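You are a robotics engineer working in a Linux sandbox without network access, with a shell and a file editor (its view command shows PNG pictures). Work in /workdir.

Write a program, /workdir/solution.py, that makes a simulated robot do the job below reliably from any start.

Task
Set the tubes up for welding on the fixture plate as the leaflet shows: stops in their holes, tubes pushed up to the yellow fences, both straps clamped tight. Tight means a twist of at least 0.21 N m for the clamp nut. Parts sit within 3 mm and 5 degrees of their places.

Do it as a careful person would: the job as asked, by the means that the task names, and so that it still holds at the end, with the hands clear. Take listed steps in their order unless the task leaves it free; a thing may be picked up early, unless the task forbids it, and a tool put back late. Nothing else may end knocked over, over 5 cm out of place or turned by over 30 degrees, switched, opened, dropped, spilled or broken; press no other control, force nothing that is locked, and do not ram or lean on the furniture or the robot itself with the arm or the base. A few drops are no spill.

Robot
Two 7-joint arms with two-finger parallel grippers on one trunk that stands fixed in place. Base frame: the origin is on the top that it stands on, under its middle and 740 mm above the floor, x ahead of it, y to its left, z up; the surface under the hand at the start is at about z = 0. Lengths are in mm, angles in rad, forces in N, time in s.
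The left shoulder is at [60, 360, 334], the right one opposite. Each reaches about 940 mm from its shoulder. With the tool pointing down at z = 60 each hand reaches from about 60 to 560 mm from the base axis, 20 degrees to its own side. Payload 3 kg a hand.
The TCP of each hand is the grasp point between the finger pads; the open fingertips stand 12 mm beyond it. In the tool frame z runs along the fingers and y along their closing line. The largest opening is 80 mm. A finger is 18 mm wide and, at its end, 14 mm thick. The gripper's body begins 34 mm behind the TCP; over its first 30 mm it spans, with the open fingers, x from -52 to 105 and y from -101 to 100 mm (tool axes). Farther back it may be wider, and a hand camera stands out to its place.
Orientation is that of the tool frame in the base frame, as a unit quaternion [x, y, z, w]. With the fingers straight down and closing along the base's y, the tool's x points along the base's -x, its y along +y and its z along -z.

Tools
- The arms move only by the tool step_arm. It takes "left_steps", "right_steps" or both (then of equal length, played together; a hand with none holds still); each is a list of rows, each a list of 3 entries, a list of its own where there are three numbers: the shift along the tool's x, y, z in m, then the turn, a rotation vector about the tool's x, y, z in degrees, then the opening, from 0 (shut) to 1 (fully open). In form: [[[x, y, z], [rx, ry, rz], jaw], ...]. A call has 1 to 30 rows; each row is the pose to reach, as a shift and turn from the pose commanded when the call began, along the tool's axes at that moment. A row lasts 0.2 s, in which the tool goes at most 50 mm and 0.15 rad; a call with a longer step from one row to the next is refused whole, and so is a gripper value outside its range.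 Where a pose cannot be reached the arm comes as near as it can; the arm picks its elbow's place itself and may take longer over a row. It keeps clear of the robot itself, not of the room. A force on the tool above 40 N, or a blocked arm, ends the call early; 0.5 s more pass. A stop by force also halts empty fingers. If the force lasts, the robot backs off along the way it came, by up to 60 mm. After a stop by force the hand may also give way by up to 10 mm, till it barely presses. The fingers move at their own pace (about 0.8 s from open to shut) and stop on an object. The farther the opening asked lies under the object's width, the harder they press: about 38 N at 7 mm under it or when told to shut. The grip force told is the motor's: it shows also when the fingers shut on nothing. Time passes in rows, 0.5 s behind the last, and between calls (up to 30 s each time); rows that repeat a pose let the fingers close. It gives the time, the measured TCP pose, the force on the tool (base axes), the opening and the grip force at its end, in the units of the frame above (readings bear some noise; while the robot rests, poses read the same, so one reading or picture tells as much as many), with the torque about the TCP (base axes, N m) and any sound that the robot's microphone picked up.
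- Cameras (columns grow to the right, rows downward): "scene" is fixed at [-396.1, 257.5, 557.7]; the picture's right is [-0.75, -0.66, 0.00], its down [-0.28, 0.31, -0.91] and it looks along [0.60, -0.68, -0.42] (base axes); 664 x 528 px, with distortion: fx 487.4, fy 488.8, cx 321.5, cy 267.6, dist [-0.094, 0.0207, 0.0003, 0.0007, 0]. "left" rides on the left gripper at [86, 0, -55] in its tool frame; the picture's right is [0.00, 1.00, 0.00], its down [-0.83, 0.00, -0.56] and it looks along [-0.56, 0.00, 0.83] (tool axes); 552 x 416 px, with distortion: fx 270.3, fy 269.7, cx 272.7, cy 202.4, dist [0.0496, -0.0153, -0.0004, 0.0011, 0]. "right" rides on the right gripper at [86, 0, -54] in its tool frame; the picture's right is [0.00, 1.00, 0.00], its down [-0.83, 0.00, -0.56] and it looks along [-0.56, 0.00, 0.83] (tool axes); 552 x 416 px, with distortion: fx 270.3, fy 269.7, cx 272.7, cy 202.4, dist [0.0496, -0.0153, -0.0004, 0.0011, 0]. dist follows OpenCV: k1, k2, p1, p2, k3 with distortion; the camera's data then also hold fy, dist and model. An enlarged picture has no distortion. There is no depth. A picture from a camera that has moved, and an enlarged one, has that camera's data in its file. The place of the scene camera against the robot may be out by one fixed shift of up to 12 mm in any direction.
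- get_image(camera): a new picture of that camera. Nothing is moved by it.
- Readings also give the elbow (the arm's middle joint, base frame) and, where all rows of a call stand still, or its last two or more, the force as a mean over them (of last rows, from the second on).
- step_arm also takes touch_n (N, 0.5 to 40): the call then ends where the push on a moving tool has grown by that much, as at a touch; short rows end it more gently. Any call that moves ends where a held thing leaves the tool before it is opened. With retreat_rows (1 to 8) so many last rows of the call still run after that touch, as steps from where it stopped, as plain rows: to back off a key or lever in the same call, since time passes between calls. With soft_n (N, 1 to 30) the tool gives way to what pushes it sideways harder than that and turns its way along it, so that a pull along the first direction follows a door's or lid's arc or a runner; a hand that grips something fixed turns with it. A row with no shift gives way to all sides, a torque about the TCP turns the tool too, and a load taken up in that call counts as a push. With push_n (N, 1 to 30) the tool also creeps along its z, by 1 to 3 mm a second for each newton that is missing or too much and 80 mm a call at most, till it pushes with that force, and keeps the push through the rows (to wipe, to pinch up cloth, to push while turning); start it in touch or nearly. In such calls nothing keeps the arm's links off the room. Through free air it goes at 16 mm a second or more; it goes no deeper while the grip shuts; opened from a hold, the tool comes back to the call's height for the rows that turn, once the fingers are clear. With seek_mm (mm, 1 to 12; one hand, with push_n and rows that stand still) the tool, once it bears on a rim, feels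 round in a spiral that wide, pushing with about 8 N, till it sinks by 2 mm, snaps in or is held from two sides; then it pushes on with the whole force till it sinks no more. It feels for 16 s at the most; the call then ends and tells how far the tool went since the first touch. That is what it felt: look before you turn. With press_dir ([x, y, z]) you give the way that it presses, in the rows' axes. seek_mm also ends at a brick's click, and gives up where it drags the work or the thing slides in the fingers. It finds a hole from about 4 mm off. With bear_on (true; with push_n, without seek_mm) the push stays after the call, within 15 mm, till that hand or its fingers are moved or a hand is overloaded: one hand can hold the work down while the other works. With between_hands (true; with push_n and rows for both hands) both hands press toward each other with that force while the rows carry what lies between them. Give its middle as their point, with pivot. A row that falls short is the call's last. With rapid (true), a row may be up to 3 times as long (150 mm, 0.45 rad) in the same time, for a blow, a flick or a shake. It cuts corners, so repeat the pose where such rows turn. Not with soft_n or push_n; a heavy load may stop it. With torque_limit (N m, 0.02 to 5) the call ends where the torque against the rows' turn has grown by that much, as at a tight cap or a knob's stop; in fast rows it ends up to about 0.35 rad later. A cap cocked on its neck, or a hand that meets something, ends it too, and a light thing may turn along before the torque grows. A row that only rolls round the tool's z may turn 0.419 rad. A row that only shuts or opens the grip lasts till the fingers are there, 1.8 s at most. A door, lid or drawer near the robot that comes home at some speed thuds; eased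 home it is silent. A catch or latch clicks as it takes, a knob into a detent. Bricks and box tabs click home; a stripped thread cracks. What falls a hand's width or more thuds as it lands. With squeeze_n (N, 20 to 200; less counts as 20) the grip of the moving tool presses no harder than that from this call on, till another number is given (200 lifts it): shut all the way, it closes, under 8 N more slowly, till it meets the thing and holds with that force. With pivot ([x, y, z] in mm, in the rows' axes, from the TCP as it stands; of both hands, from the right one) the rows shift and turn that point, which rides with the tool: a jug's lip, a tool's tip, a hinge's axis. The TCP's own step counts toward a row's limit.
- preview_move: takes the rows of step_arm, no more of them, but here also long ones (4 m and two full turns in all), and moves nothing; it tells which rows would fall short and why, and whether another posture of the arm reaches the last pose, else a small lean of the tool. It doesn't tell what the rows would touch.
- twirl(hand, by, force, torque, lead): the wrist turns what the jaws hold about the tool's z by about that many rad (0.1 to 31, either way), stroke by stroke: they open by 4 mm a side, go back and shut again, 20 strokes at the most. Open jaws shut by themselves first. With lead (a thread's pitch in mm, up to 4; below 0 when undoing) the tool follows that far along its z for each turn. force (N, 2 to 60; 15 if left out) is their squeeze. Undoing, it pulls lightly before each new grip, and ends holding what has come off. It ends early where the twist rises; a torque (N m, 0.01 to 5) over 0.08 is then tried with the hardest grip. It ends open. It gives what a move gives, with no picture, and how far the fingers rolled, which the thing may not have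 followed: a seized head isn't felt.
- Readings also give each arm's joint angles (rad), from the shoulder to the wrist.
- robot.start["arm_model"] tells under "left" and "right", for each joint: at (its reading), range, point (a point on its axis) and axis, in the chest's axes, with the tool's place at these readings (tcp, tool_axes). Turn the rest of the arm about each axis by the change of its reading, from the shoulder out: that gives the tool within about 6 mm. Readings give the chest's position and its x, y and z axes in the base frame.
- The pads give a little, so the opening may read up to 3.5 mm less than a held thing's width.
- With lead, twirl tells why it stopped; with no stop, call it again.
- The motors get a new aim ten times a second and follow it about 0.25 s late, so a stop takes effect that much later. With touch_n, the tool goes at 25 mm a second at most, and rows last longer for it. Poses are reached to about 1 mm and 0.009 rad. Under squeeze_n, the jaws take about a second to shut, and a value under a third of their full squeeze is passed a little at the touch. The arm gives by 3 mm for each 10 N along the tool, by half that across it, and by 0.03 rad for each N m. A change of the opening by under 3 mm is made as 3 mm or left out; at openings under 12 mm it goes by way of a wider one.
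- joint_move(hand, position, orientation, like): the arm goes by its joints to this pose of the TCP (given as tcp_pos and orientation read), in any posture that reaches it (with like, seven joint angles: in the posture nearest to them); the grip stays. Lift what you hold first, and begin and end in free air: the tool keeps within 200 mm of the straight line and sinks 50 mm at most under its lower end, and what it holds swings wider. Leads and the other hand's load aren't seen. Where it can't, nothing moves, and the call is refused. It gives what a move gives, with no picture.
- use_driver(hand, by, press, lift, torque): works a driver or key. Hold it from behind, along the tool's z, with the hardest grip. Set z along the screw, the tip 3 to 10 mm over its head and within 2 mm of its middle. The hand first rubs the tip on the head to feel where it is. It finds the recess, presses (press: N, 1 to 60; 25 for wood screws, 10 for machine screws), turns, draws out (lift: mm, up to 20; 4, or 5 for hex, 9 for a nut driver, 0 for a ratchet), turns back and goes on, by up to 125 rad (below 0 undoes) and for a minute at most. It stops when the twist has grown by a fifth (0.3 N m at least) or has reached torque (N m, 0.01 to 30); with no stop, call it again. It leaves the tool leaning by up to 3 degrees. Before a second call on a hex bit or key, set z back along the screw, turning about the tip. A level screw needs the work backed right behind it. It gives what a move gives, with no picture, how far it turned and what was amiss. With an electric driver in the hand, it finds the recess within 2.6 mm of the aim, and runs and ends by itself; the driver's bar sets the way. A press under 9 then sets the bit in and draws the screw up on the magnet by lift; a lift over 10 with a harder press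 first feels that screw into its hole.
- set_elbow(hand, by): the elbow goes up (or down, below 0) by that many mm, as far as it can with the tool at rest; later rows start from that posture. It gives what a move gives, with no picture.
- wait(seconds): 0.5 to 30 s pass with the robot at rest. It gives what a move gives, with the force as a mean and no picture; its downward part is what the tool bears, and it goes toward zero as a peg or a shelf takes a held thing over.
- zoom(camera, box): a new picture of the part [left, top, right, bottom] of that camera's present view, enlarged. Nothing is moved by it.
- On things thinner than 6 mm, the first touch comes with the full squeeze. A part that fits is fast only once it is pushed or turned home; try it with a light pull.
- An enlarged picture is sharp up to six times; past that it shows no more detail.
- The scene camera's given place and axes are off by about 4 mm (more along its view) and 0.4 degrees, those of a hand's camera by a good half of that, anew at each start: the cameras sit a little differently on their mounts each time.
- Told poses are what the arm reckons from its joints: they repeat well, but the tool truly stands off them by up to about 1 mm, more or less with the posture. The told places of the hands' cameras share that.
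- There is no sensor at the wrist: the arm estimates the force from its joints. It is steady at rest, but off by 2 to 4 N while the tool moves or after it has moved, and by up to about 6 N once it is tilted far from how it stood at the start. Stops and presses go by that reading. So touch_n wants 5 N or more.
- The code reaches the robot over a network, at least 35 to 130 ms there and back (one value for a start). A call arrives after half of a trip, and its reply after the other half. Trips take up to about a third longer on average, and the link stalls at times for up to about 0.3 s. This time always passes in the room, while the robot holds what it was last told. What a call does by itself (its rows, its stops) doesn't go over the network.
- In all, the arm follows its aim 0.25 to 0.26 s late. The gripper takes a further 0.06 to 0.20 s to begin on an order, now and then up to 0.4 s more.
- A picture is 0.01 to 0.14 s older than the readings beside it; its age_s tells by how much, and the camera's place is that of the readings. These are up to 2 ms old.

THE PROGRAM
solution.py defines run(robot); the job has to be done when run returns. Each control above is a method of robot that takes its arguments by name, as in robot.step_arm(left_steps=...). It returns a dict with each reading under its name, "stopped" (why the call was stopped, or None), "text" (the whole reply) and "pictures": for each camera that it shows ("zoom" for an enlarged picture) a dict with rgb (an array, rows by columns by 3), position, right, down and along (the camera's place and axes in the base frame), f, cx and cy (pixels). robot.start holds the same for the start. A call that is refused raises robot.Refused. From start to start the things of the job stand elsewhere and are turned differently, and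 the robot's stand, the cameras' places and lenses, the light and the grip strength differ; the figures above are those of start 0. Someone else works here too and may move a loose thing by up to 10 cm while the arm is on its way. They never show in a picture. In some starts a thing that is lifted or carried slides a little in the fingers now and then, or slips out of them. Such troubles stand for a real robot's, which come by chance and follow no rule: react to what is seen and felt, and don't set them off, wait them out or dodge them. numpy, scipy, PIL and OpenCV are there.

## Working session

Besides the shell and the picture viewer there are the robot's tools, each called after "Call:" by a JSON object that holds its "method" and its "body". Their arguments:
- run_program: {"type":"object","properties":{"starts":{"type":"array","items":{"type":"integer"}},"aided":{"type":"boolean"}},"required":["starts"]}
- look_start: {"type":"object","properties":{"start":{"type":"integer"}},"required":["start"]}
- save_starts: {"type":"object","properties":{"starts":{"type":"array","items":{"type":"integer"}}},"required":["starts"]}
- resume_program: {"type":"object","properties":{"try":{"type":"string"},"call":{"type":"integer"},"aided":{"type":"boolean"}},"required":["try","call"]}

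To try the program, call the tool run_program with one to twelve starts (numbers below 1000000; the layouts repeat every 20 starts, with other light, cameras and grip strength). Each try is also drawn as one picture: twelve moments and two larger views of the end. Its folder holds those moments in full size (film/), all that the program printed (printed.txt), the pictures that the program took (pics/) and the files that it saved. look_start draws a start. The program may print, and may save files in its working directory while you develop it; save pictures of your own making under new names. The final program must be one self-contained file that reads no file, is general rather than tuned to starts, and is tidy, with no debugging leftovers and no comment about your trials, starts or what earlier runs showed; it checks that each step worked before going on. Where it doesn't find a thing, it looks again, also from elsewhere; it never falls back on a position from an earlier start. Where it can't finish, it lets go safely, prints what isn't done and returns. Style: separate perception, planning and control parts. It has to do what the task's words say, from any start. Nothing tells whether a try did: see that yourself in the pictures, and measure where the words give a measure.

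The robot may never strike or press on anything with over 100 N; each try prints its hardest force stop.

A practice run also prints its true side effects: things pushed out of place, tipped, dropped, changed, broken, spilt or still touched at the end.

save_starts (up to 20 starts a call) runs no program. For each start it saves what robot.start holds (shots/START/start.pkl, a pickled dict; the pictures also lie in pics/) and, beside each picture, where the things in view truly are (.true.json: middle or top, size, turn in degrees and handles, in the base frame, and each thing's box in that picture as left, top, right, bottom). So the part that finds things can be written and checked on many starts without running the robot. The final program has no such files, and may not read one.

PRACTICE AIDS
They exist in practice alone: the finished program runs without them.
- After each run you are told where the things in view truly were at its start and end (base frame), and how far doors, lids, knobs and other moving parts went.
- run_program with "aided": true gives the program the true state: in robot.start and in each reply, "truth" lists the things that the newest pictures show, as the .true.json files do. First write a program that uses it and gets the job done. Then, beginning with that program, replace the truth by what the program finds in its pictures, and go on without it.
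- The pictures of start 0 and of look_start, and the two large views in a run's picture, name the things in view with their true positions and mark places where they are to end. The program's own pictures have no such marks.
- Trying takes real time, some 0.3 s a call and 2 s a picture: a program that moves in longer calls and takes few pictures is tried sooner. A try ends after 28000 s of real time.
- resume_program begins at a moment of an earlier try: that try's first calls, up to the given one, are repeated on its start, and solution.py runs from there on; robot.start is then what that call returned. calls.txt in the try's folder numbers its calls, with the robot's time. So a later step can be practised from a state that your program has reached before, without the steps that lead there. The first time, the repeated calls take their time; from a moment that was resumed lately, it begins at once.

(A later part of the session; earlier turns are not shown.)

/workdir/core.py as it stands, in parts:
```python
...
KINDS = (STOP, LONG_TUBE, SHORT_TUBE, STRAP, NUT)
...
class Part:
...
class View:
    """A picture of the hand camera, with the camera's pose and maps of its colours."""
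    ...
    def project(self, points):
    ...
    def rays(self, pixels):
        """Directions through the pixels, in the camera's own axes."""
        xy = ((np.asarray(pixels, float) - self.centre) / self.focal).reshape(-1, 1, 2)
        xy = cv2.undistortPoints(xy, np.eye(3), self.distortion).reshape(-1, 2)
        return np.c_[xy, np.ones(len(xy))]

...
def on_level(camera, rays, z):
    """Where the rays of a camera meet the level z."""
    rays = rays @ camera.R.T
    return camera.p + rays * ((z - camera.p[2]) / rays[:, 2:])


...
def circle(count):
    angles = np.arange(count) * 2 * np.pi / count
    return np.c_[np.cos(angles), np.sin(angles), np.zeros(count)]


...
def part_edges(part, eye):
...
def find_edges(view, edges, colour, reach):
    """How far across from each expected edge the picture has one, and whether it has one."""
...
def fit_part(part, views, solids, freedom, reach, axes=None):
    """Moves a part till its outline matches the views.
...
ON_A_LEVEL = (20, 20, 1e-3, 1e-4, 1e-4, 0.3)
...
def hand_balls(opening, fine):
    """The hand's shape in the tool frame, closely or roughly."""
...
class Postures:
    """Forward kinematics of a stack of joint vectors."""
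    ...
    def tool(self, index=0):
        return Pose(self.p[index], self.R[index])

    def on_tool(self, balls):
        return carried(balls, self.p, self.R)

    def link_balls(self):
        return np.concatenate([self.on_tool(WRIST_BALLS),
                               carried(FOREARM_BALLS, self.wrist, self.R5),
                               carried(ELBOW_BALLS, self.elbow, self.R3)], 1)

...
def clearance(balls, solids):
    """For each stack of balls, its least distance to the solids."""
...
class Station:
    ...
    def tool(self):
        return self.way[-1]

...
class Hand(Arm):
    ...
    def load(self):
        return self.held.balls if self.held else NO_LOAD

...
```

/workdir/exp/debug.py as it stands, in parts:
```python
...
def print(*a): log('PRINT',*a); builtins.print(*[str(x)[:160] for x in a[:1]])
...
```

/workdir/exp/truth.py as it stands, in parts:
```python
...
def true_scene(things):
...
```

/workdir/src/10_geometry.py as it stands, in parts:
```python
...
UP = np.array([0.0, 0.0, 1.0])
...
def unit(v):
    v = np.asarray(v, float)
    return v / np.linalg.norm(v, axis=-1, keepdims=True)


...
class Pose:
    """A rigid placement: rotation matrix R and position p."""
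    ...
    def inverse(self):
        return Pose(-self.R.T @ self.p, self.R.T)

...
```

```bash
cd /workdir; cat src/80_job.py exp/debug.py; cat runs/018_start9/log.txt | head -50; ls runs/018_start9
```

```text
# ======================================================================================
# The job: the leaflet's steps
# ======================================================================================

ATTEMPTS = 6
SEATED = 2.0             # how far above its place a part may come to a stand
THREAD_LEAD = 1.25
CLAMP_TWIST = 0.35       # N m


def drop_points(seat):
    """Where a part may be let go for a seat, as shifts along the plate's axes with costs."""
    if seat is FAR_TUBE_SEAT:
        return [((-21, -9, 0), 0.0)]
    if seat is NEAR_TUBE_SEAT:
        return [((x, -y, 0), y / 50) for x in (20, 28) for y in (9, 50, 80, 110)]
    if seat is SHORT_TUBE_SEATS[0]:
        return [((-1, -0.8, z), z / 2) for z in (5.5, 9.5)]
    if seat in SHORT_TUBE_SEATS:
        return [((-1, 0, 0), 0.0)]
    if seat in NUT_SEATS:
        return [((0, 0, STUD_HEIGHT + NUT.half[2] - seat.p[2]), 0.0)]
    return [((0, 0, 0), 0.0)]


class Job:
    def __init__(self, robot):
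        self.robot = robot
        self.hand = Hand(robot)
        self.scene = Scene()
        self.planner = Planner(self.scene)
        self.lookout = Lookout(self.hand, self.planner)
        self.tight = []

    # ---- moving one part ----

    def check_way(self, way, station, part=None):
        """Makes sure that a way which has been shifted is still free and in reach."""
        room = hand_clearance(between(way, 7), station.opening, self.scene.solids(part)).min()
        if room < 0.3:
            raise Misfit("there is less room for the hand than it seemed")
        if not self.hand.reaches(*way):
            self.planner.failed.append(way[-1])
            raise Misfit("the arm cannot follow the way")

    def hover_over(self, part, station):
        """Goes to a station and looks again; returns its way, fitted to the part."""
        self.hand.travel(station, self.scene.solids())
        planned = part.pose
        self.lookout.remeasure(part)
        motion = part.pose @ planned.inverse()
        if part.kind.is_round and part.is_upright and planned.R[2, 2] > 0.9:
            motion = Pose(part.pose.p - planned.p)
        if np.trace(motion.R) < 2.9:
            raise Misfit(f"{part} lies otherwise than it seemed")
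        way = station.moved(motion)
        self.check_way(way, station, part)
        return way

    def pick(self, transfer):
        part = transfer.part
        way = self.hover_over(part, transfer.pick)
        if self.hand.descend(way) > SEATED:
            self.planner.failed.append(way[-1])
            raise Trouble(f"the fingers met something beside {part}")
        off = self.hand.pose.twist_to(way[-1]) * (1, 0, 1, 0, 1, 0)
        self.hand.grasp(part.kind, Pose().nudged(off) @ transfer.grip.tool.inverse())
        self.scene.parts.remove(part)
        self.hand.withdraw()

    def carry(self, targets, station=None):
        """Brings the held part over one of the targets; returns the way down and the station."""
        hand, scene = self.hand, self.scene
        for _ in range(3):
            station = station or self.planner.placing(hand.held, hand.held.pose.inverse(), targets)
            if station is None:
                break
            try:
                hand.travel(station, scene.solids())
                target = station.label.shifted(plate_shift(self.lookout.measure_held(), scene))
                way = station.moved(target @ hand.held.pose.inverse() @ station.tool.inverse())
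                self.check_way(way, station)
                return way, station
            except Misfit:
                station = None
        raise Trouble(f"the {hand.held.kind.name} cannot be set down in this grip")

    def lower(self, way, pause):
        """Sets the held part down, feeling for its place if it meets a rim."""
        hand, gap = self.hand, self.hand.descend(way, pause)
        if gap > SEATED:
            hand.bear_down(12, seek_mm=4)
            hand.check_hold()
        if hand.pose.p[2] - way[-1].p[2] > SEATED:
            raise Trouble(f"the {hand.held.kind.name} does not go down into its place")

    def let_go(self, station, rest):
        """Opens the fingers; the part drops to the level of the given pose."""
        kind, pose = self.hand.held.kind, self.hand.release(station.opening)
        level = Rotation.align_vectors([rest.R[:, 2]], [pose.R[:, 2]])[0].as_matrix()
        self.scene.parts.append(Part(kind, Pose((*pose.p[:2], rest.p[2]), level @ pose.R)))
        self.hand.withdraw()
        return self.scene.parts[-1]

    def set_aside(self, station=None):
        way, station = self.carry(self.planner.resting_places(self.hand.held), station)
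        self.hand.descend(way)
        self.let_go(station, station.label)

    def drag(self, stroke):
        hand, part = self.hand, stroke.part
        way = self.hover_over(part, stroke.station)
        hand.descend(way[:3])
        hand.bear_down(12)
        hand.bear_down(12, way[3])
        hand.way_out = way[4:]
        hand.withdraw()
        part.pose = part.pose.shifted(way[3].p - way[2].p)
        self.lookout.remeasure(part)

    def shove(self, stroke):
        hand, way = self.hand, stroke.station.way
        hand.travel(stroke.station, self.scene.solids())
        self.check_way(way, stroke.station, stroke.part)
        if hand.descend(way[:3]) > SEATED:
            raise Trouble(f"the fingers met something beside {stroke.part}")
        heading = unit(way[3].p - way[2].p)
        hand.way_out = way[4:]
        hand.move(way[3].shifted(1.2 * heading), step=4, rest=1, touch_n=14)
        hand.move(hand.commanded.shifted(-3 * heading), step=3)
        hand.withdraw()
        stroke.part.pose = stroke.target

    def fetch(self, kind, targets):
        """Picks a part up in a grip that suits the targets, after making room if need be."""
        for _ in range(8):
            parts = self.scene.loose(kind)
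            if not parts:
                raise Trouble(f"no loose {kind.name} is to be seen")
            transfer = self.planner.transfer(parts, targets)
            if transfer:
                self.pick(transfer)
                return transfer.place
            errand = next(filter(None, map(self.planner.freeing, parts)), None)
            if errand is None:
                break
            if isinstance(errand, Stroke):
                self.drag(errand)
            else:
                self.pick(errand)
                self.set_aside(errand.place)
        raise Trouble(f"no {kind.name} can be gripped")

    # ---- the steps ----

    def put_in(self, kind, seat):
        """Brings a part to its seat, or next to it if it is to be pushed or screwed home."""
        plate = self.scene.plate
        targets = [(plate @ seat.shifted(shift), cost) for shift, cost in drop_points(seat)]
        way, station = self.carry(targets, self.fetch(kind, targets))
        self.lower(way, {STOP: 13, SHORT_TUBE: 28, STRAP: 26}.get(kind, 5))
        if kind is NUT:
            return self.screw_down(seat)
        self.let_go(station, plate @ seat).seat = seat

    def push_home(self, seat, slack=0.0):
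        """Pushes a tube up to the left fence and across to its place, till it is seen there."""
        part, place = self.scene.seated(seat), self.scene.plate @ seat.shifted((-slack, 0, 0))
        for _ in range(5):
            self.lookout.inspect(part)
            along, across, _ = part.pose.R.T @ (place.p - part.pose.p)
            askew = abs(np.sin(part.pose.yaw - place.yaw)) * part.kind.half[0]
            if part.kind is LONG_TUBE and abs(along) > 1.0:
                stroke = self.planner.shoving(part, 0, along, (0, 3, -3))
            elif abs(across) + askew > 0.9:
                reach = part.kind.half[0]
                spots = reach * np.array([0, .18, -.18, .36, -.36, .55, -.55])
                stroke = self.planner.shoving(part, 1, across, spots)
            else:
                return
            if stroke is None:
                raise Trouble(f"there is no room to push {part}")
            self.shove(stroke)
        raise Trouble(f"{part} does not go home")

    def screw_down(self, seat):
        hand = self.hand
        hand.held = None
        for _ in range(5):
            text = hand.twirl(25.0, lead=THREAD_LEAD, torque=CLAMP_TWIST)
            print(text, hand.pose.p, hand.joints)
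        self.scene.parts.append(Part(NUT, self.scene.plate @ seat, seat))
        hand.withdraw()

    def attempt(self, step, *arguments):
        """Does a step; after trouble it frees the hand, looks round and tries again."""
        for attempt in range(ATTEMPTS):
            try:
                return step(*arguments)
            except Misfit as misfit:
                print(f"Planning anew: {misfit}.")
            except Trouble as trouble:
                print(f"Looking again: {trouble}.")
                self.hand.withdraw()
                if self.hand.held:
                    self.set_aside()
                self.lookout.survey(attempt)
        raise Trouble("too many attempts")

    def run(self):
        rest_left_arm(self.robot)
        self.lookout.first_survey()
        for seat in STOP_SEATS:
            self.attempt(self.put_in, STOP, seat)
        for seat, slack in ((FAR_TUBE_SEAT, 0.0), (NEAR_TUBE_SEAT, 2.0)):
            self.attempt(self.put_in, LONG_TUBE, seat)
            self.attempt(self.push_home, seat, slack)
        for seat in SHORT_TUBE_SEATS:
            self.attempt(self.put_in, SHORT_TUBE, seat)
        self.attempt(self.push_home, SHORT_TUBE_SEATS[0], 1.0)
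        self.attempt(self.push_home, NEAR_TUBE_SEAT)
        for seat in STRAP_SEATS:
            self.attempt(self.put_in, STRAP, seat)
        for seat in NUT_SEATS:
            self.attempt(self.put_in, NUT, seat)


def run(robot):
    try:
        Job(robot).run()
    except Trouble as trouble:
        print(f"The job is not finished: {trouble}.")


# ---- development only: logging to log.txt and saving of views ----
import pickle, time, builtins
np.set_printoptions(precision=2,suppress=True,linewidth=200)
_log=open('log.txt','w'); _J=[None]; _n=[0]
def log(*a):
    j=_J[0]; builtins.print('%4.0f'%(j.hand.reply.get('clock',0) if j else 0),*a,file=_log,flush=True)
def print(*a): log('PRINT',*a); builtins.print(*[str(x)[:160] for x in a[:1]])
def _wrap(cls,name,before=None,after=None):
    f=getattr(cls,name) if cls else globals()[name]
    def g(*a,**k):
        if before: before(*a,**k)
        t=time.time(); r=f(*a,**k)
        if after: after(r,time.time()-t,*a,**k)
        return r
    setattr(cls,name,g) if cls else globals().__setitem__(name,g)
def _pitch(t): return round(float(np.degrees(np.arccos(-t.R[2,2].clip(-1,1))*np.sign(t.R[2,0]))))
def _tool(t): return '(%.0f,%.0f,%.1f y%d p%d)'%(*t.p,np.degrees(np.arctan2(-t.R[0,1],t.R[1,1])),_pitch(t))
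def _keep(v,dt,h,p):
    _n[0]+=1; v.n=_n[0]; d=dict(p); d.update(tool_p=h.pose.p,tool_R=h.pose.R,q=h.joints,opening=h.opening,mount=h.mount,wood=h.wood)
    j=_J[0]; d['parts']=[(x.kind.name,x.pose.p,x.pose.R,x.seat is not None) for x in j.scene.parts]; d['plate']=j.scene.plate and (j.scene.plate.p,j.scene.plate.R)
    d['held']=h.held and (h.held.kind.name,h.held.pose.p,h.held.pose.R)
    pickle.dump(d,open('v%03d.pkl'%_n[0],'wb'))
_wrap(Job,'run',lambda j:_J.__setitem__(0,j)); _wrap(Hand,'view_of',after=_keep)
_wrap(Lookout,'take_stock',after=lambda r,dt,l,v:log('stock v%d'%_n[0],'%.0fs'%dt,[len(l.scene.loose(k)) for k in KINDS],'plate',l.scene.plate.p,'clutter',[c.pose.p.round().tolist() for c in l.scene.clutter if c.pose.p[1]<l.scene.plate.p[1]+330]))
_wrap(Job,'put_in',lambda j,k,s:log('== put_in',k.name,s.p))
_wrap(Job,'pick',lambda j,t:log('pick',t.part,'cost %.1f %.1f %.1f'%(t.grip.cost,t.pick.cost,t.place.cost),_tool(t.pick.tool),'->',_tool(t.place.tool),'open',t.pick.opening,t.place.opening),lambda r,dt,j,t:log('  picked w',j.hand.opening,'F',j.hand.force))
_wrap(None,'settle',after=lambda r,dt,p,v,s,*a:len(v)<3 and log('  settle v%d'%v[0].n,p.kind.name,'m %.2f s %.2f'%(r.match,r.seen),'d',r.part.pose.p-p.pose.p,'at',r.part.pose.p,'sd',r.spread[:2]))
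_wrap(None,'fit_held',after=lambda r,dt,p,v:log('  held v%d'%v[0].n,'m %.2f s %.2f'%(r.match,r.seen),'d',(r.part.pose.p-p.pose.p)@v[0].tool.R,'deg',np.degrees(Rotation.from_matrix(r.part.pose.R@p.pose.R.T).as_rotvec()@v[0].tool.R),'sd',r.spread[[0,2]]))
_wrap(None,'plate_shift',after=lambda r,dt,v,s:log('  shift',r[:2]))
_wrap(Hand,'descend',after=lambda r,dt,h,w,*a:log('  descend gap %.1f'%r,'off',(h.pose.p-w[-1].p)[:2],'cmd',h.commanded.p-w[-1].p,'deg %.2f'%np.degrees(np.linalg.norm(h.pose.twist_to(w[-1])[3:])),'F',h.force,h.reply['stopped'] or ''))
_wrap(Hand,'bear_down',after=lambda r,dt,h,*a,**k:log('  bear',r,k,h.pose.p,'F',h.force,h.reply['text'][:200].replace('\n',' ')))
_wrap(Lookout,'inspect',after=lambda r,dt,l,p,*a:log('  inspect v%d'%_n[0],p.kind.name,l.scene.plate.inverse()(p.pose.p)-(p.seat.p if p.seat else 0),'deg %.2f'%np.degrees(wrap(p.pose.yaw-l.scene.plate.yaw,np.pi/2))))
_wrap(Job,'shove',lambda j,s:log('shove',s.part,s.target.p-s.part.pose.p,_tool(s.station.way[2]),'cost %.1f'%s.station.cost))
_wrap(Job,'drag',lambda j,s:log('drag',s.part,s.target.p-s.part.pose.p,_tool(s.station.way[2]),'cost %.1f'%s.station.cost))
_wrap(Arm,'play',after=lambda r,dt,a,p,**k:(not r or k.get('touch_n',0)>10) and log('  play',r,k,a.pose.p,'want',p[-1].p,'F',a.force,a.reply['stopped'] or a.reply['text'][:150].replace('\n',' ')))
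_wrap(Arm,'swing_to',after=lambda r,dt,a,q:(not r or np.abs(a.joints-q).max()>0.2) and log('  swing',r,q,a.joints,a.reply['stopped']))
_wrap(Planner,'freeing',after=lambda r,dt,pl,p,*a:log('freeing',p,type(r).__name__,r and r.part,'%.0fs'%dt))
  45 stock v12 13s [6, 2, 3, 2, 2] plate [ 364.59 -364.97   20.47] clutter []
  45 == put_in stop [-150.    0.   12.]
  45 pick the stop at (79, -731) cost 0.6 0.1 0.2 (78,-731,27.9 y0 p-15) -> (215,-366,38.4 y135 p-15) open 40.0 40.0
  65   settle v13 stop m 0.31 s 1.00 d [ 0.55  1.32 -0.  ] at [  79.54 -729.54   22.  ] sd [0.46 0.28]
  65 PRINT Looking again: the stop at (79, -731) is no longer there.
  69   swing False [-0.58  0.38 -1.88  2.02  1.12  0.7  -1.79] [-0.37  0.29 -1.31  2.56  1.1   0.62 -2.31] stopped (right hand): the force on the tool passed its limit at 148 N (the readings are from after the stop); the commanded pose is now the measured one
  69 PRINT The job is not finished: the arm was stopped on its way: stopped (right hand): the force on the tool passed its limit at 148 N (the readings are from after the stop); the commanded pose is now the measured one.
calls.txt
film
film.png
log.txt
pics
printed.txt
solution.py
v001.pkl
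v002.pkl
v003.pkl
v004.pkl
v005.pkl
v006.pkl
v007.pkl
v008.pkl
v009.pkl
v010.pkl
v011.pkl
v012.pkl
v013.pkl
v014.pkl
```

```bash
cd /workdir; ls runs/018_start9/pics | tail -8; tail -15 runs/018_start9/calls.txt | cut -c1-400; cat tools/tp.py; cat exp/truth.py
```

```text
030_right.json
030_right.png
033_right.json
033_right.png
037_right.json
037_right.png
038_zoom.json
038_zoom.png
18 32.9 s joint_move
19 32.9 s get_image
20 34.4 s joint_move
21 39.3 s joint_move
22 39.4 s get_image
23 42.8 s joint_move
24 42.9 s get_image
25 45.2 s joint_move
26 45.2 s get_image
27 60.6 s step_arm
28 65.1 s joint_move
29 65.2 s get_image
30 65.2 s zoom
31 67.0 s step_arm
32 68.6 s joint_move
import sys,pickle,time,glob; sys.path.insert(0,'/workdir')
from core import *
exec(open('/workdir/exp/truth.py').read())
np.set_printoptions(precision=1,suppress=True,linewidth=170)
def load_views(fs,mount=np.zeros(6),w=None):
    ps=[pickle.load(open(f,'rb')) for f in fs]; w=wood_chroma(ps[0]) if w is None else w
    return [View(p,Pose(p['tool_p'],p['tool_R']),p['opening'],w,mount) for p in ps]
def draw(v,parts=(),solids=(),k=2):
    im=cv2.resize(v.rgb[:,:,::-1].clip(0,255).astype(np.uint8),None,fx=k,fy=k,interpolation=cv2.INTER_CUBIC)
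    m=cv2.resize(v.open,None,fx=k,fy=k); im[(m>0.2)&(m<0.8)]=(255,0,255)
    def dots(P,c):
        for u in (v.project(P)+0.5)*k-0.5:
            if 0<=u[0]<im.shape[1]-1 and 0<=u[1]<im.shape[0]-1: im[int(u[1]+.5),int(u[0]+.5)]=c
    for p in parts: dots(part_edges(p,v.eye).points,(0,255,0))
    for s in solids:
        h=np.minimum(s.half,2000)
        for kx in range(3):
            for a,b in itertools.product((1,-1),(1,-1)):
                P=np.zeros((200,3)); P[:,kx]=np.linspace(-1,1,200); P[:,(kx+1)%3]=a; P[:,(kx+2)%3]=b; dots(s.pose(P*h),(0,255,255))
    return im
def survey(s):
    d=sorted(glob.glob(f'/workdir/data2/{s}'))[-1]; num=lambda f:int(re.findall(r'\d+',f)[-1])
    t0=time.time(); A=load_views(sorted(glob.glob(d+'/[sc]*.pkl'),key=num)); V=A[:6]; th=pickle.load(open(f'/workdir/data/{int(s)%20}/things.pkl','rb')); T=true_scene(th)
    plate=find_plate(V); mount,plate=calibrate(A,plate); ms=[measure_holes(v,plate,fixture_solids(plate),2) for v in A[6:]]; n='%.2f'%max(np.abs((m-plate(k)).mean(0)).max() if len(k) else 9 for k,m in ms)
    for v in A: v.camera=v.told.nudged(mount)
    sc=Scene(plate); sc.bench=find_bench(V); blk=find_block(V,plate)
    sc.furniture=fixture_solids(plate)+wall_solids(sc.bench)+[blk]
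    lf=find_leaflets(V,sc.bench,sc.furniture+ROBOT_BASES); sc.furniture+=lf; t1=time.time()
    sc.parts=find_parts(V,sc); t2=time.time()
    sc.clutter=find_clutter(V,sc.bench,sc.solids()[1:]+ROBOT_BASES)
    tl=[x for x in T.furniture if abs(x.half[2]-153)<1]
    print(s,'t %.0f %.0f %.0f'%(t1-t0,t2-t1,time.time()-t2),'n',n,'plate',plate.p-T.plate.p,'wall %.1f back %.0f'%(sc.bench[1][0]-T.bench[1][0],sc.bench[0][1]-T.bench[0][1]),'blk',(blk.pose.p-T.furniture[10].pose.p)[:2],
      'leaf',[((x.pose.p-min(tl,key=lambda y:np.linalg.norm(y.pose.p-x.pose.p)).pose.p)[:2].round().astype(int).tolist(),int(x.half[1]*2)) for x in lf[::2]],end=' ')
    errs=[]; used=set()
    for t in T.parts:
        c=[p for p in sc.parts if p.kind is t.kind and np.linalg.norm(p.pose.p-t.pose.p)<9]
        if not c: print('\n   MISSING',t,end=''); continue
        used.add(c[0]); errs.append(np.linalg.norm(c[0].pose.p-t.pose.p))
        if t.kind is STOP and c[0].pose.R[:,2]@t.pose.R[:,2]<0.97: print('\n   AXIS',t,c[0].pose.R[:,2],end='')
    for p in sc.parts:
        if p not in used: print('\n   EXTRA',p,p.pose.p[2].round(),end='')
    print(' err %.1f'%max(errs),'m',[round(float(min(p.m for p in sc.parts if p.kind is k)),2) for k in KINDS],'clutter',[(*c.pose.p[:2].round().astype(int).tolist(),*(np.array(c.half)*2).astype(int).tolist()) for c in sc.clutter if c.pose.p[1]<plate.p[1]+330],flush=True)
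    return A,sc
if __name__=='__main__':
    for s in sys.argv[1:]:
        V,sc=survey(s)
    cv2.imwrite('/workdir/v/t.png',cv2.resize(np.vstack([np.hstack([draw(V[i],sc.parts,sc.furniture+sc.clutter+ROBOT_BASES) for i in r]) for r in ((0,1),(2,3),(4,5))]),None,fx=0.7,fy=0.7,interpolation=cv2.INTER_AREA))
KIND_OF={'round stop':STOP,'long tube':LONG_TUBE,'short tube':SHORT_TUBE,'clamp strap':STRAP,'clamp nut':NUT}
def true_part(t):
    k=KIND_OF[t['name']]; c=np.array(t['centre'],float); a=np.radians(t['yaw'])
    if k is STOP:
        if t['tilt']>45:
            R=lying_axes(a+(-np.pi/2 if abs(t['yaw'])<45 else np.pi/2)); return Part(k,Pose(c+5*R[:,2],R))
        return Part(k,Pose(c+[0,0,5]))
    if k is STRAP: a+=np.pi/2
    if c[2]<15: c[2]=k.half[2]
    return Part(k,Pose(c,rot_z(a)))
def true_scene(things):
    sb=[t for t in things if t['name']=='stop block'][0]['centre']
    plate=Pose((sb[0]+105,sb[1]+400,20)); wall=sb[1]-135; back=sb[0]+490
    sc=Scene(plate)
    sc.furniture=fixture_solids(plate)+[block_solid(Pose((sb[0],sb[1],0))),block((-500,1500),(wall-500,wall),(0,2000)),block((back,1500),(-2000,2000),(0,2000))]
    for t in things:
        c=np.array(t['centre'],float)*[1,1,0]
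        if 'leaflet' in t['name']: sc.furniture+=leaflet_solids(Pose(c,rot_z(np.radians(t['yaw']+90)))@Pose((-96.5,0,0)))
        elif t['name'] in KIND_OF: sc.parts.append(true_part(t))
        elif t['name']!='stop block':
            s=np.array(t['size'])/2; sc.clutter.append(block((-s[0],s[0]),(-s[1],s[1]),(0,t['foot_top_z'][1]),Pose(c,rot_z(np.radians(t['yaw'])))))
    sc.bench=((-50,back),(wall,600))
    return sc
```

View /workdir/runs/018_start9/film.png

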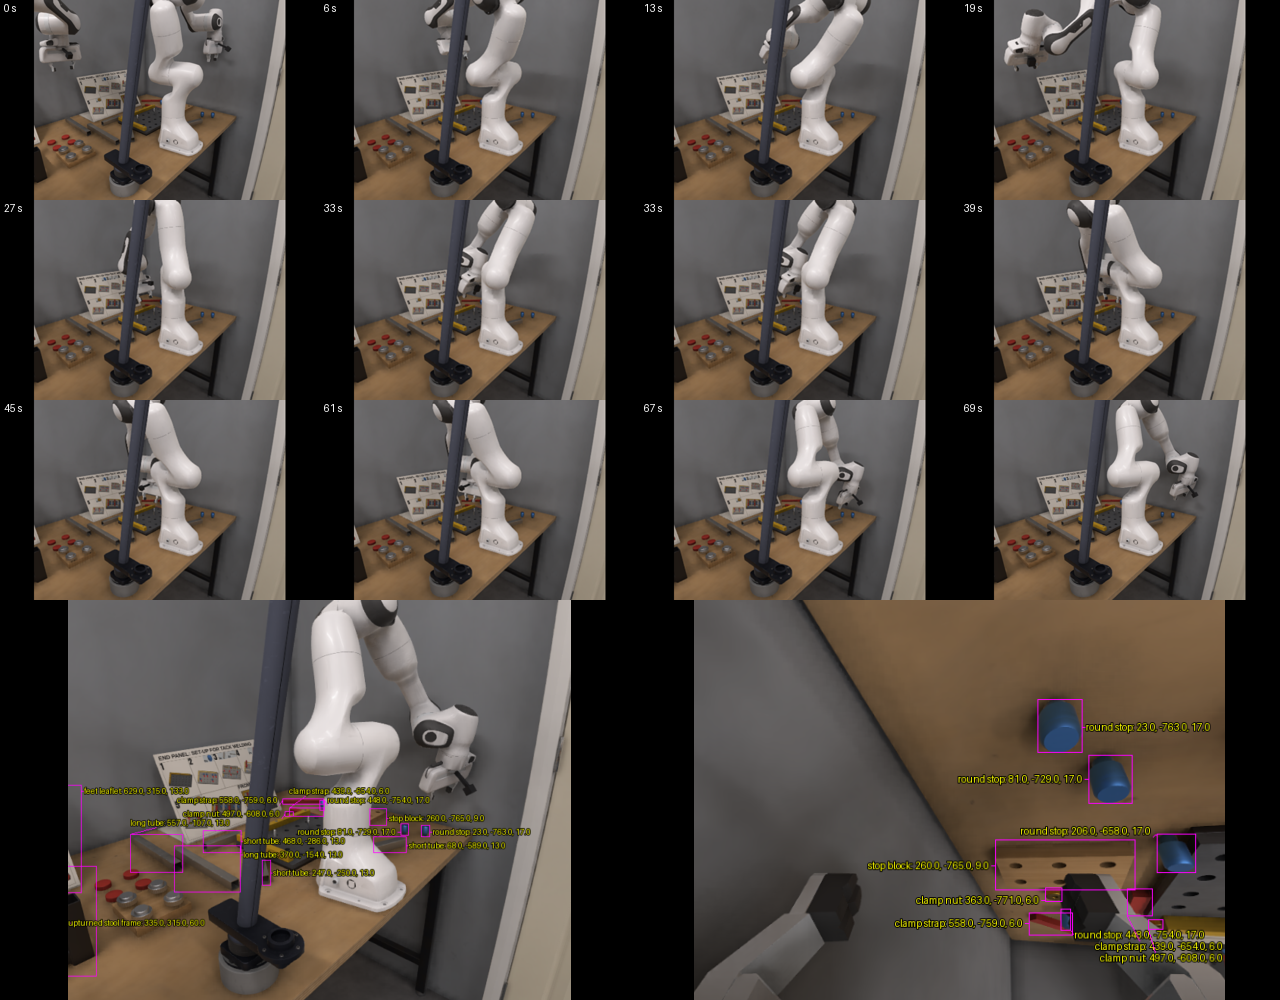

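```bash
cd /workdir; export OMP_NUM_THREADS=1 OPENBLAS_NUM_THREADS=1; sed -i "s/'m',\[round(float(min(p.m for p in sc.parts if p.kind is k)),2) for k in KINDS\],//" tools/tp.py
cat > tools/dv.py <<'E'
import sys; sys.path.insert(0,'/workdir/tools')
from tp import *
KN={k.name:k for k in KINDS}
def getv(run,n):
    d=pickle.load(open(glob.glob(f'/workdir/runs/{run}*')[0]+'/v%03d.pkl'%n,'rb'))
    v=View(d,Pose(d['tool_p'],d['tool_R']),d['opening'],d['wood'],d['mount']); v.d=d
    v.parts=[Part(KN[k],Pose(p,R),s or None) for k,p,R,s in d['parts']]
    v.plate=d['plate'] and Pose(*d['plate'])
    v.held=d['held'] and Part(KN[d['held'][0]],v.tool@Pose(*d['held'][1:]))
    return v
def big(v,parts,k=2):
    im=cv2.resize(v.rgb[:,:,::-1].clip(0,255).astype(np.uint8),None,fx=k,fy=k,interpolation=cv2.INTER_CUBIC)
    m=cv2.resize(v.open,None,fx=k,fy=k); im[(m>0.2)&(m<0.8)]=(255,0,255)
    for p,c in parts:
        for u in (v.project(part_edges(p,v.eye).points)+0.5)*k-0.5: cv2.circle(im,(int(u[0]+.5),int(u[1]+.5)),1,c,-1)
    return im
if __name__=='__main__':
    ims=[]
    for n in sys.argv[2:]:
        v=getv(sys.argv[1],int(n)); ims.append(cv2.resize(big(v,[(p,(0,255,0)) for p in v.parts]+([(v.held,(0,255,255))] if v.held else []),k=1 if len(sys.argv)>4 else 2),(552,416) if len(sys.argv)>4 else (828,624),interpolation=cv2.INTER_AREA))
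    w=3 if len(ims)>4 else 2
    ims+=[ims[0]*0]*(-len(ims)%w)
    cv2.imwrite('/workdir/v/t.png',np.vstack([np.hstack(ims[i:i+w]) for i in range(0,len(ims),w)]))
E
python3 tools/dv.py 018_start9 13 14
python3 - <<'E'
import sys; sys.path.insert(0,'/workdir/tools')
from dv import *
T=true_scene(pickle.load(open('/workdir/data/9/things.pkl','rb')))
q=np.array([-0.37,0.29,-1.31,2.56,1.1,0.62,-2.31]); a=Postures(q)
print(a.p, clearance(a.on_tool(hand_balls(80.,True)),T.furniture[11:12]), clearance(a.link_balls(),T.furniture[11:12]))
for n in (13,14):
    d=getv('018_start9',n).d; print({k:np.round(d[k],3) for k in ('position','along','right','f','cx','cy')}, d['rgb'].shape)
E
```

```text
[[   4.8 -808.1  139.1]] [-3.5] [56.1]
{'position': array([ -18.8, -730.8,  114.1]), 'along': array([ 0.8, -0. , -0.7]), 'right': array([0., 1., 0.]), 'f': np.float64(270.3), 'cx': np.float64(272.7), 'cy': np.float64(202.4)} (416, 552, 3)
{'position': array([ -18.8, -730.7,  114.1]), 'along': array([ 0.8, -0. , -0.7]), 'right': array([0., 1., 0.]), 'f': np.float64(800.9), 'cx': np.float64(265.1), 'cy': np.float64(234.6)} (417, 552, 3)
```

View /workdir/v/t.png

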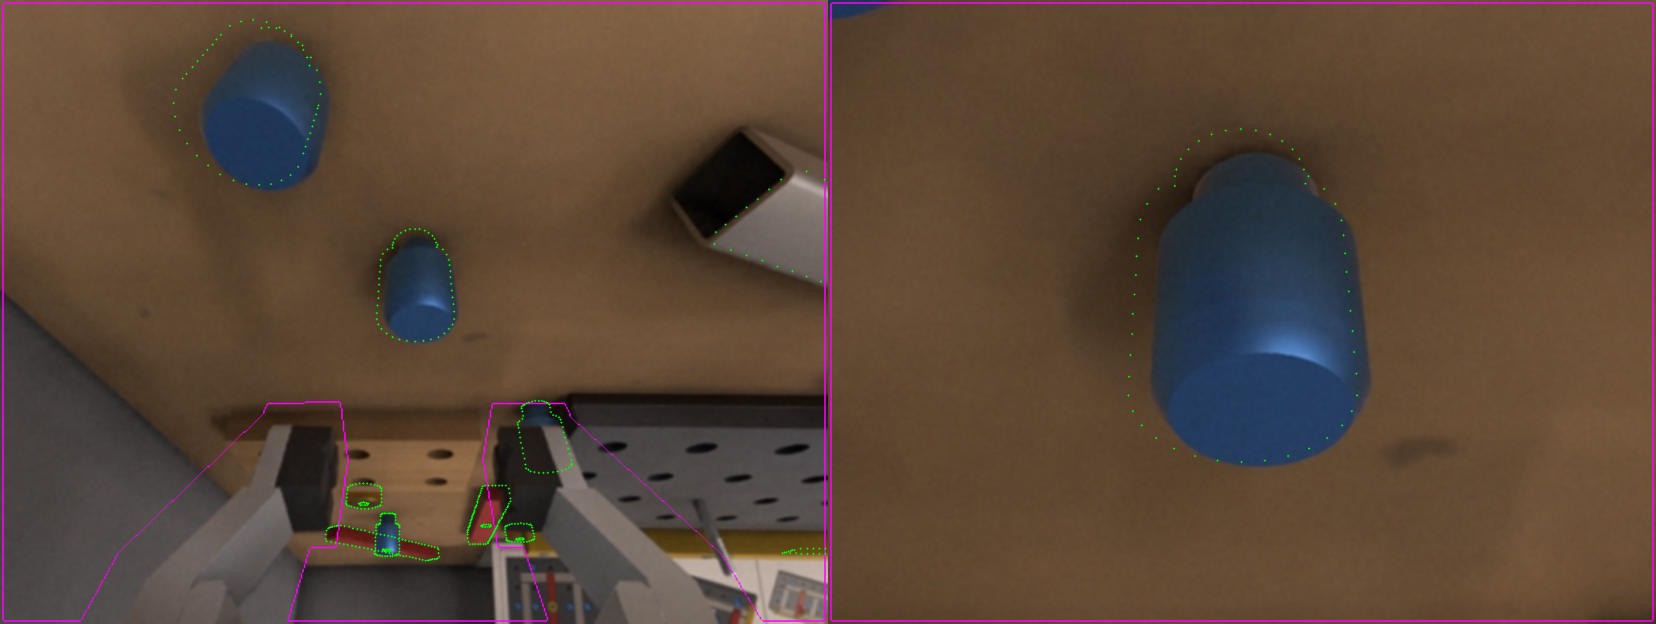

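```bash
cd /workdir; export OMP_NUM_THREADS=1 OPENBLAS_NUM_THREADS=1; python3 - <<'E'
import sys; sys.path.insert(0,'/workdir/tools')
from dv import *
th=pickle.load(open('/workdir/data/9/things.pkl','rb'))
print([t for t in th if t['name']=='round stop'][0]); print([t for t in th if t['name']=='clamp nut'][0])
v=getv('018_start9',14); v0=getv('018_start9',13)
p=min(v.parts,key=lambda p:np.linalg.norm(p.pose.p[:2]-(80,-730)))
f=fit_part(p,[v],[],ON_A_LEVEL,6); print(f.match,f.part.pose.p)
e=part_edges(f.part,v.eye); g,ok=find_edges(v,e,'blue',3)
L=f.part.pose.inverse()(e.points)
for l,gg,o in zip(L,g,ok): print(l,'%.2f'%gg,o)
cv2.imwrite('/workdir/v/t.png',big(v,[(f.part,(0,255,0))]))
E
```

```text
{'name': 'round stop', 'centre': [165.0, -483.0, 17.0], 'size': [24.0, 24.0, 34.0], 'yaw': 49.0, 'tilt': 0, 'foot_top_z': [0.0, 35.0]}
{'name': 'clamp nut', 'centre': [363.0, -771.0, 6.0], 'size': [30.0, 30.0, 12.0], 'yaw': -110.0, 'tilt': 0, 'foot_top_z': [0.0, 12.0]}
0.2222222222222222 [  79.7 -729.4   22. ]
[12.  0. 12.] 0.04 True
[11.7  2.7 12. ] 0.14 True
[10.8  5.2 12. ] 0.04 True
[ 9.4  7.5 12. ] -0.03 True
[ 7.5  9.4 12. ] -0.26 True
[ 5.2 10.8 12. ] -0.71 True
[ 2.7 11.7 12. ] -1.13 True
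[ 0. 12. 12.] -1.61 False
[  0. -12.  12.] -2.73 False
[  2.7 -11.7  12. ] -2.43 True
[  5.2 -10.8  12. ] -1.77 True
[ 7.5 -9.4 12. ] -1.22 True
[ 9.4 -7.5 12. ] -0.64 True
[10.8 -5.2 12. ] -0.31 True
[11.7 -2.7 12. ] -0.00 True
[ -2.7  11.7 -12. ] -0.58 True
[ -5.2  10.8 -12. ] -1.10 True
[ -7.5   9.4 -12. ] -1.43 True
[ -9.4   7.5 -12. ] -1.81 True
[ -9.4  -7.5 -12. ] -2.23 True
[ -7.5  -9.4 -12. ] -1.99 True
[ -5.2 -10.8 -12. ] -1.75 False
[ -2.7 -11.7 -12. ] -3.04 False
[ -1.  -12.  -10.5] -2.01 False
[ -1.  -12.   -7.5] -2.49 False
[ -1.  -12.   -4.5] -1.74 False
[ -1.  -12.   -1.5] -1.92 False
[ -1.  -12.    1.5] -0.90 False
[ -1.  -12.    4.5] -0.82 False
[ -1.  -12.    7.5] -0.94 True
[ -1.  -12.   10.5] -1.77 False
[ -1.9  11.8 -10.5] -0.97 False
[-1.9 11.8 -7.5] -0.97 False
[-1.9 11.8 -4.5] -0.00 False
[-1.9 11.8 -1.5] -0.03 True
[-1.9 11.8  1.5] -0.01 True
[-1.9 11.8  4.5] -0.02 True
[-1.9 11.8  7.5] 0.05 True
[-1.9 11.8 10.5] 0.03 True
[ -1.8   7.8 -22. ] -2.83 False
[ -3.5   7.2 -22. ] -2.76 False
[ -5.    6.3 -22. ] -2.89 False
[ -6.3   5.  -22. ] -1.85 False
[ -7.2   3.5 -22. ] -2.07 False
[ -7.8   1.8 -22. ] -2.10 False
[ -8.   0. -22.] -2.22 False
[ -7.8  -1.8 -22. ] -2.28 False
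[ -7.2  -3.5 -22. ] -3.13 False
[ -6.3  -5.  -22. ] -3.15 False
[ -5.   -6.3 -22. ] -3.16 False
[ -3.5  -7.2 -22. ] -3.17 False
[ -1.8  -7.8 -22. ] -3.12 False
[ -0.3  -8.  -20.5] -3.12 False
[ -0.9   7.9 -20.5] -2.02 True
```

View /workdir/v/t.png

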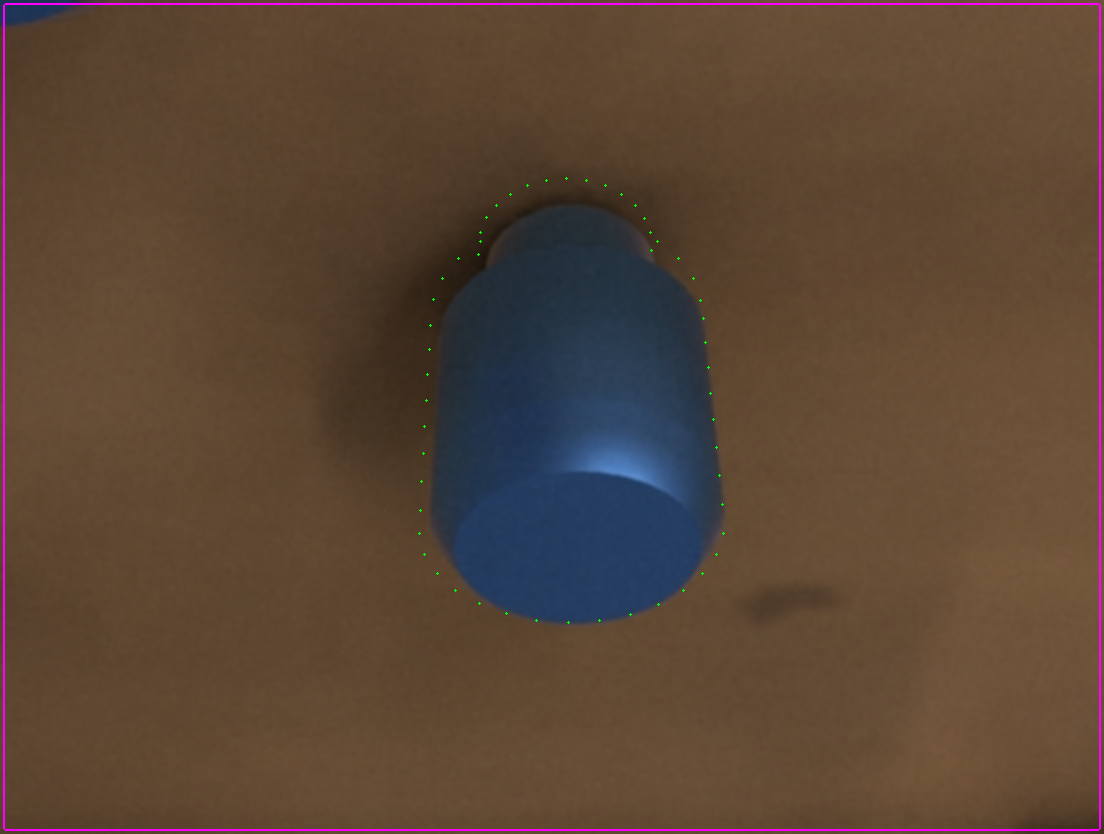

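```bash
cd /workdir; export OMP_NUM_THREADS=1 OPENBLAS_NUM_THREADS=1; python3 - <<'E'
import sys; sys.path.insert(0,'/workdir/tools')
from dv import *
v=getv('018_start9',14)
# top face ellipse from hand-read points (2x picture)
px=(np.array([(453,548),(701,548),(575,471),(575,623),(490,492),(665,492),(488,603),(668,600)])+0.5)/2-0.5
P=on_level(v.camera,v.rays(px),34.0)
r=least_squares(lambda x:np.hypot(*(P[:,:2]-x[:2]).T)-x[2],[80,-730,10]); print(r.x,r.fun)
c=r.x[:2]
# silhouette: profile map
look=unit(np.r_[c,0]-v.eye*(1,1,0)); side=np.cross(UP,look)
im=(v.rgb[:,:,::-1]*2.2).clip(0,255).astype(np.uint8); im=cv2.resize(im,None,fx=3,fy=3,interpolation=cv2.INTER_CUBIC)
for z,rad in ((34,r.x[2]),(31,12),(10,12),(0,6.5),(2,8),(10,8)):
    Q=circle(72)*rad+np.r_[c,z]
    for u in (v.project(Q)+0.5)*3-0.5: cv2.circle(im,(int(u[0]+.5),int(u[1]+.5)),1,(0,255,0) if rad!=8 else (0,255,255),-1)
cv2.imwrite('/workdir/v/t.png',im[200:1000,550:1200])
E
```

```text
[  82.  -728.9   10. ] [-0.1 -0.  -0.1 -0.1  0.1 -0.   0.1  0.2]
```

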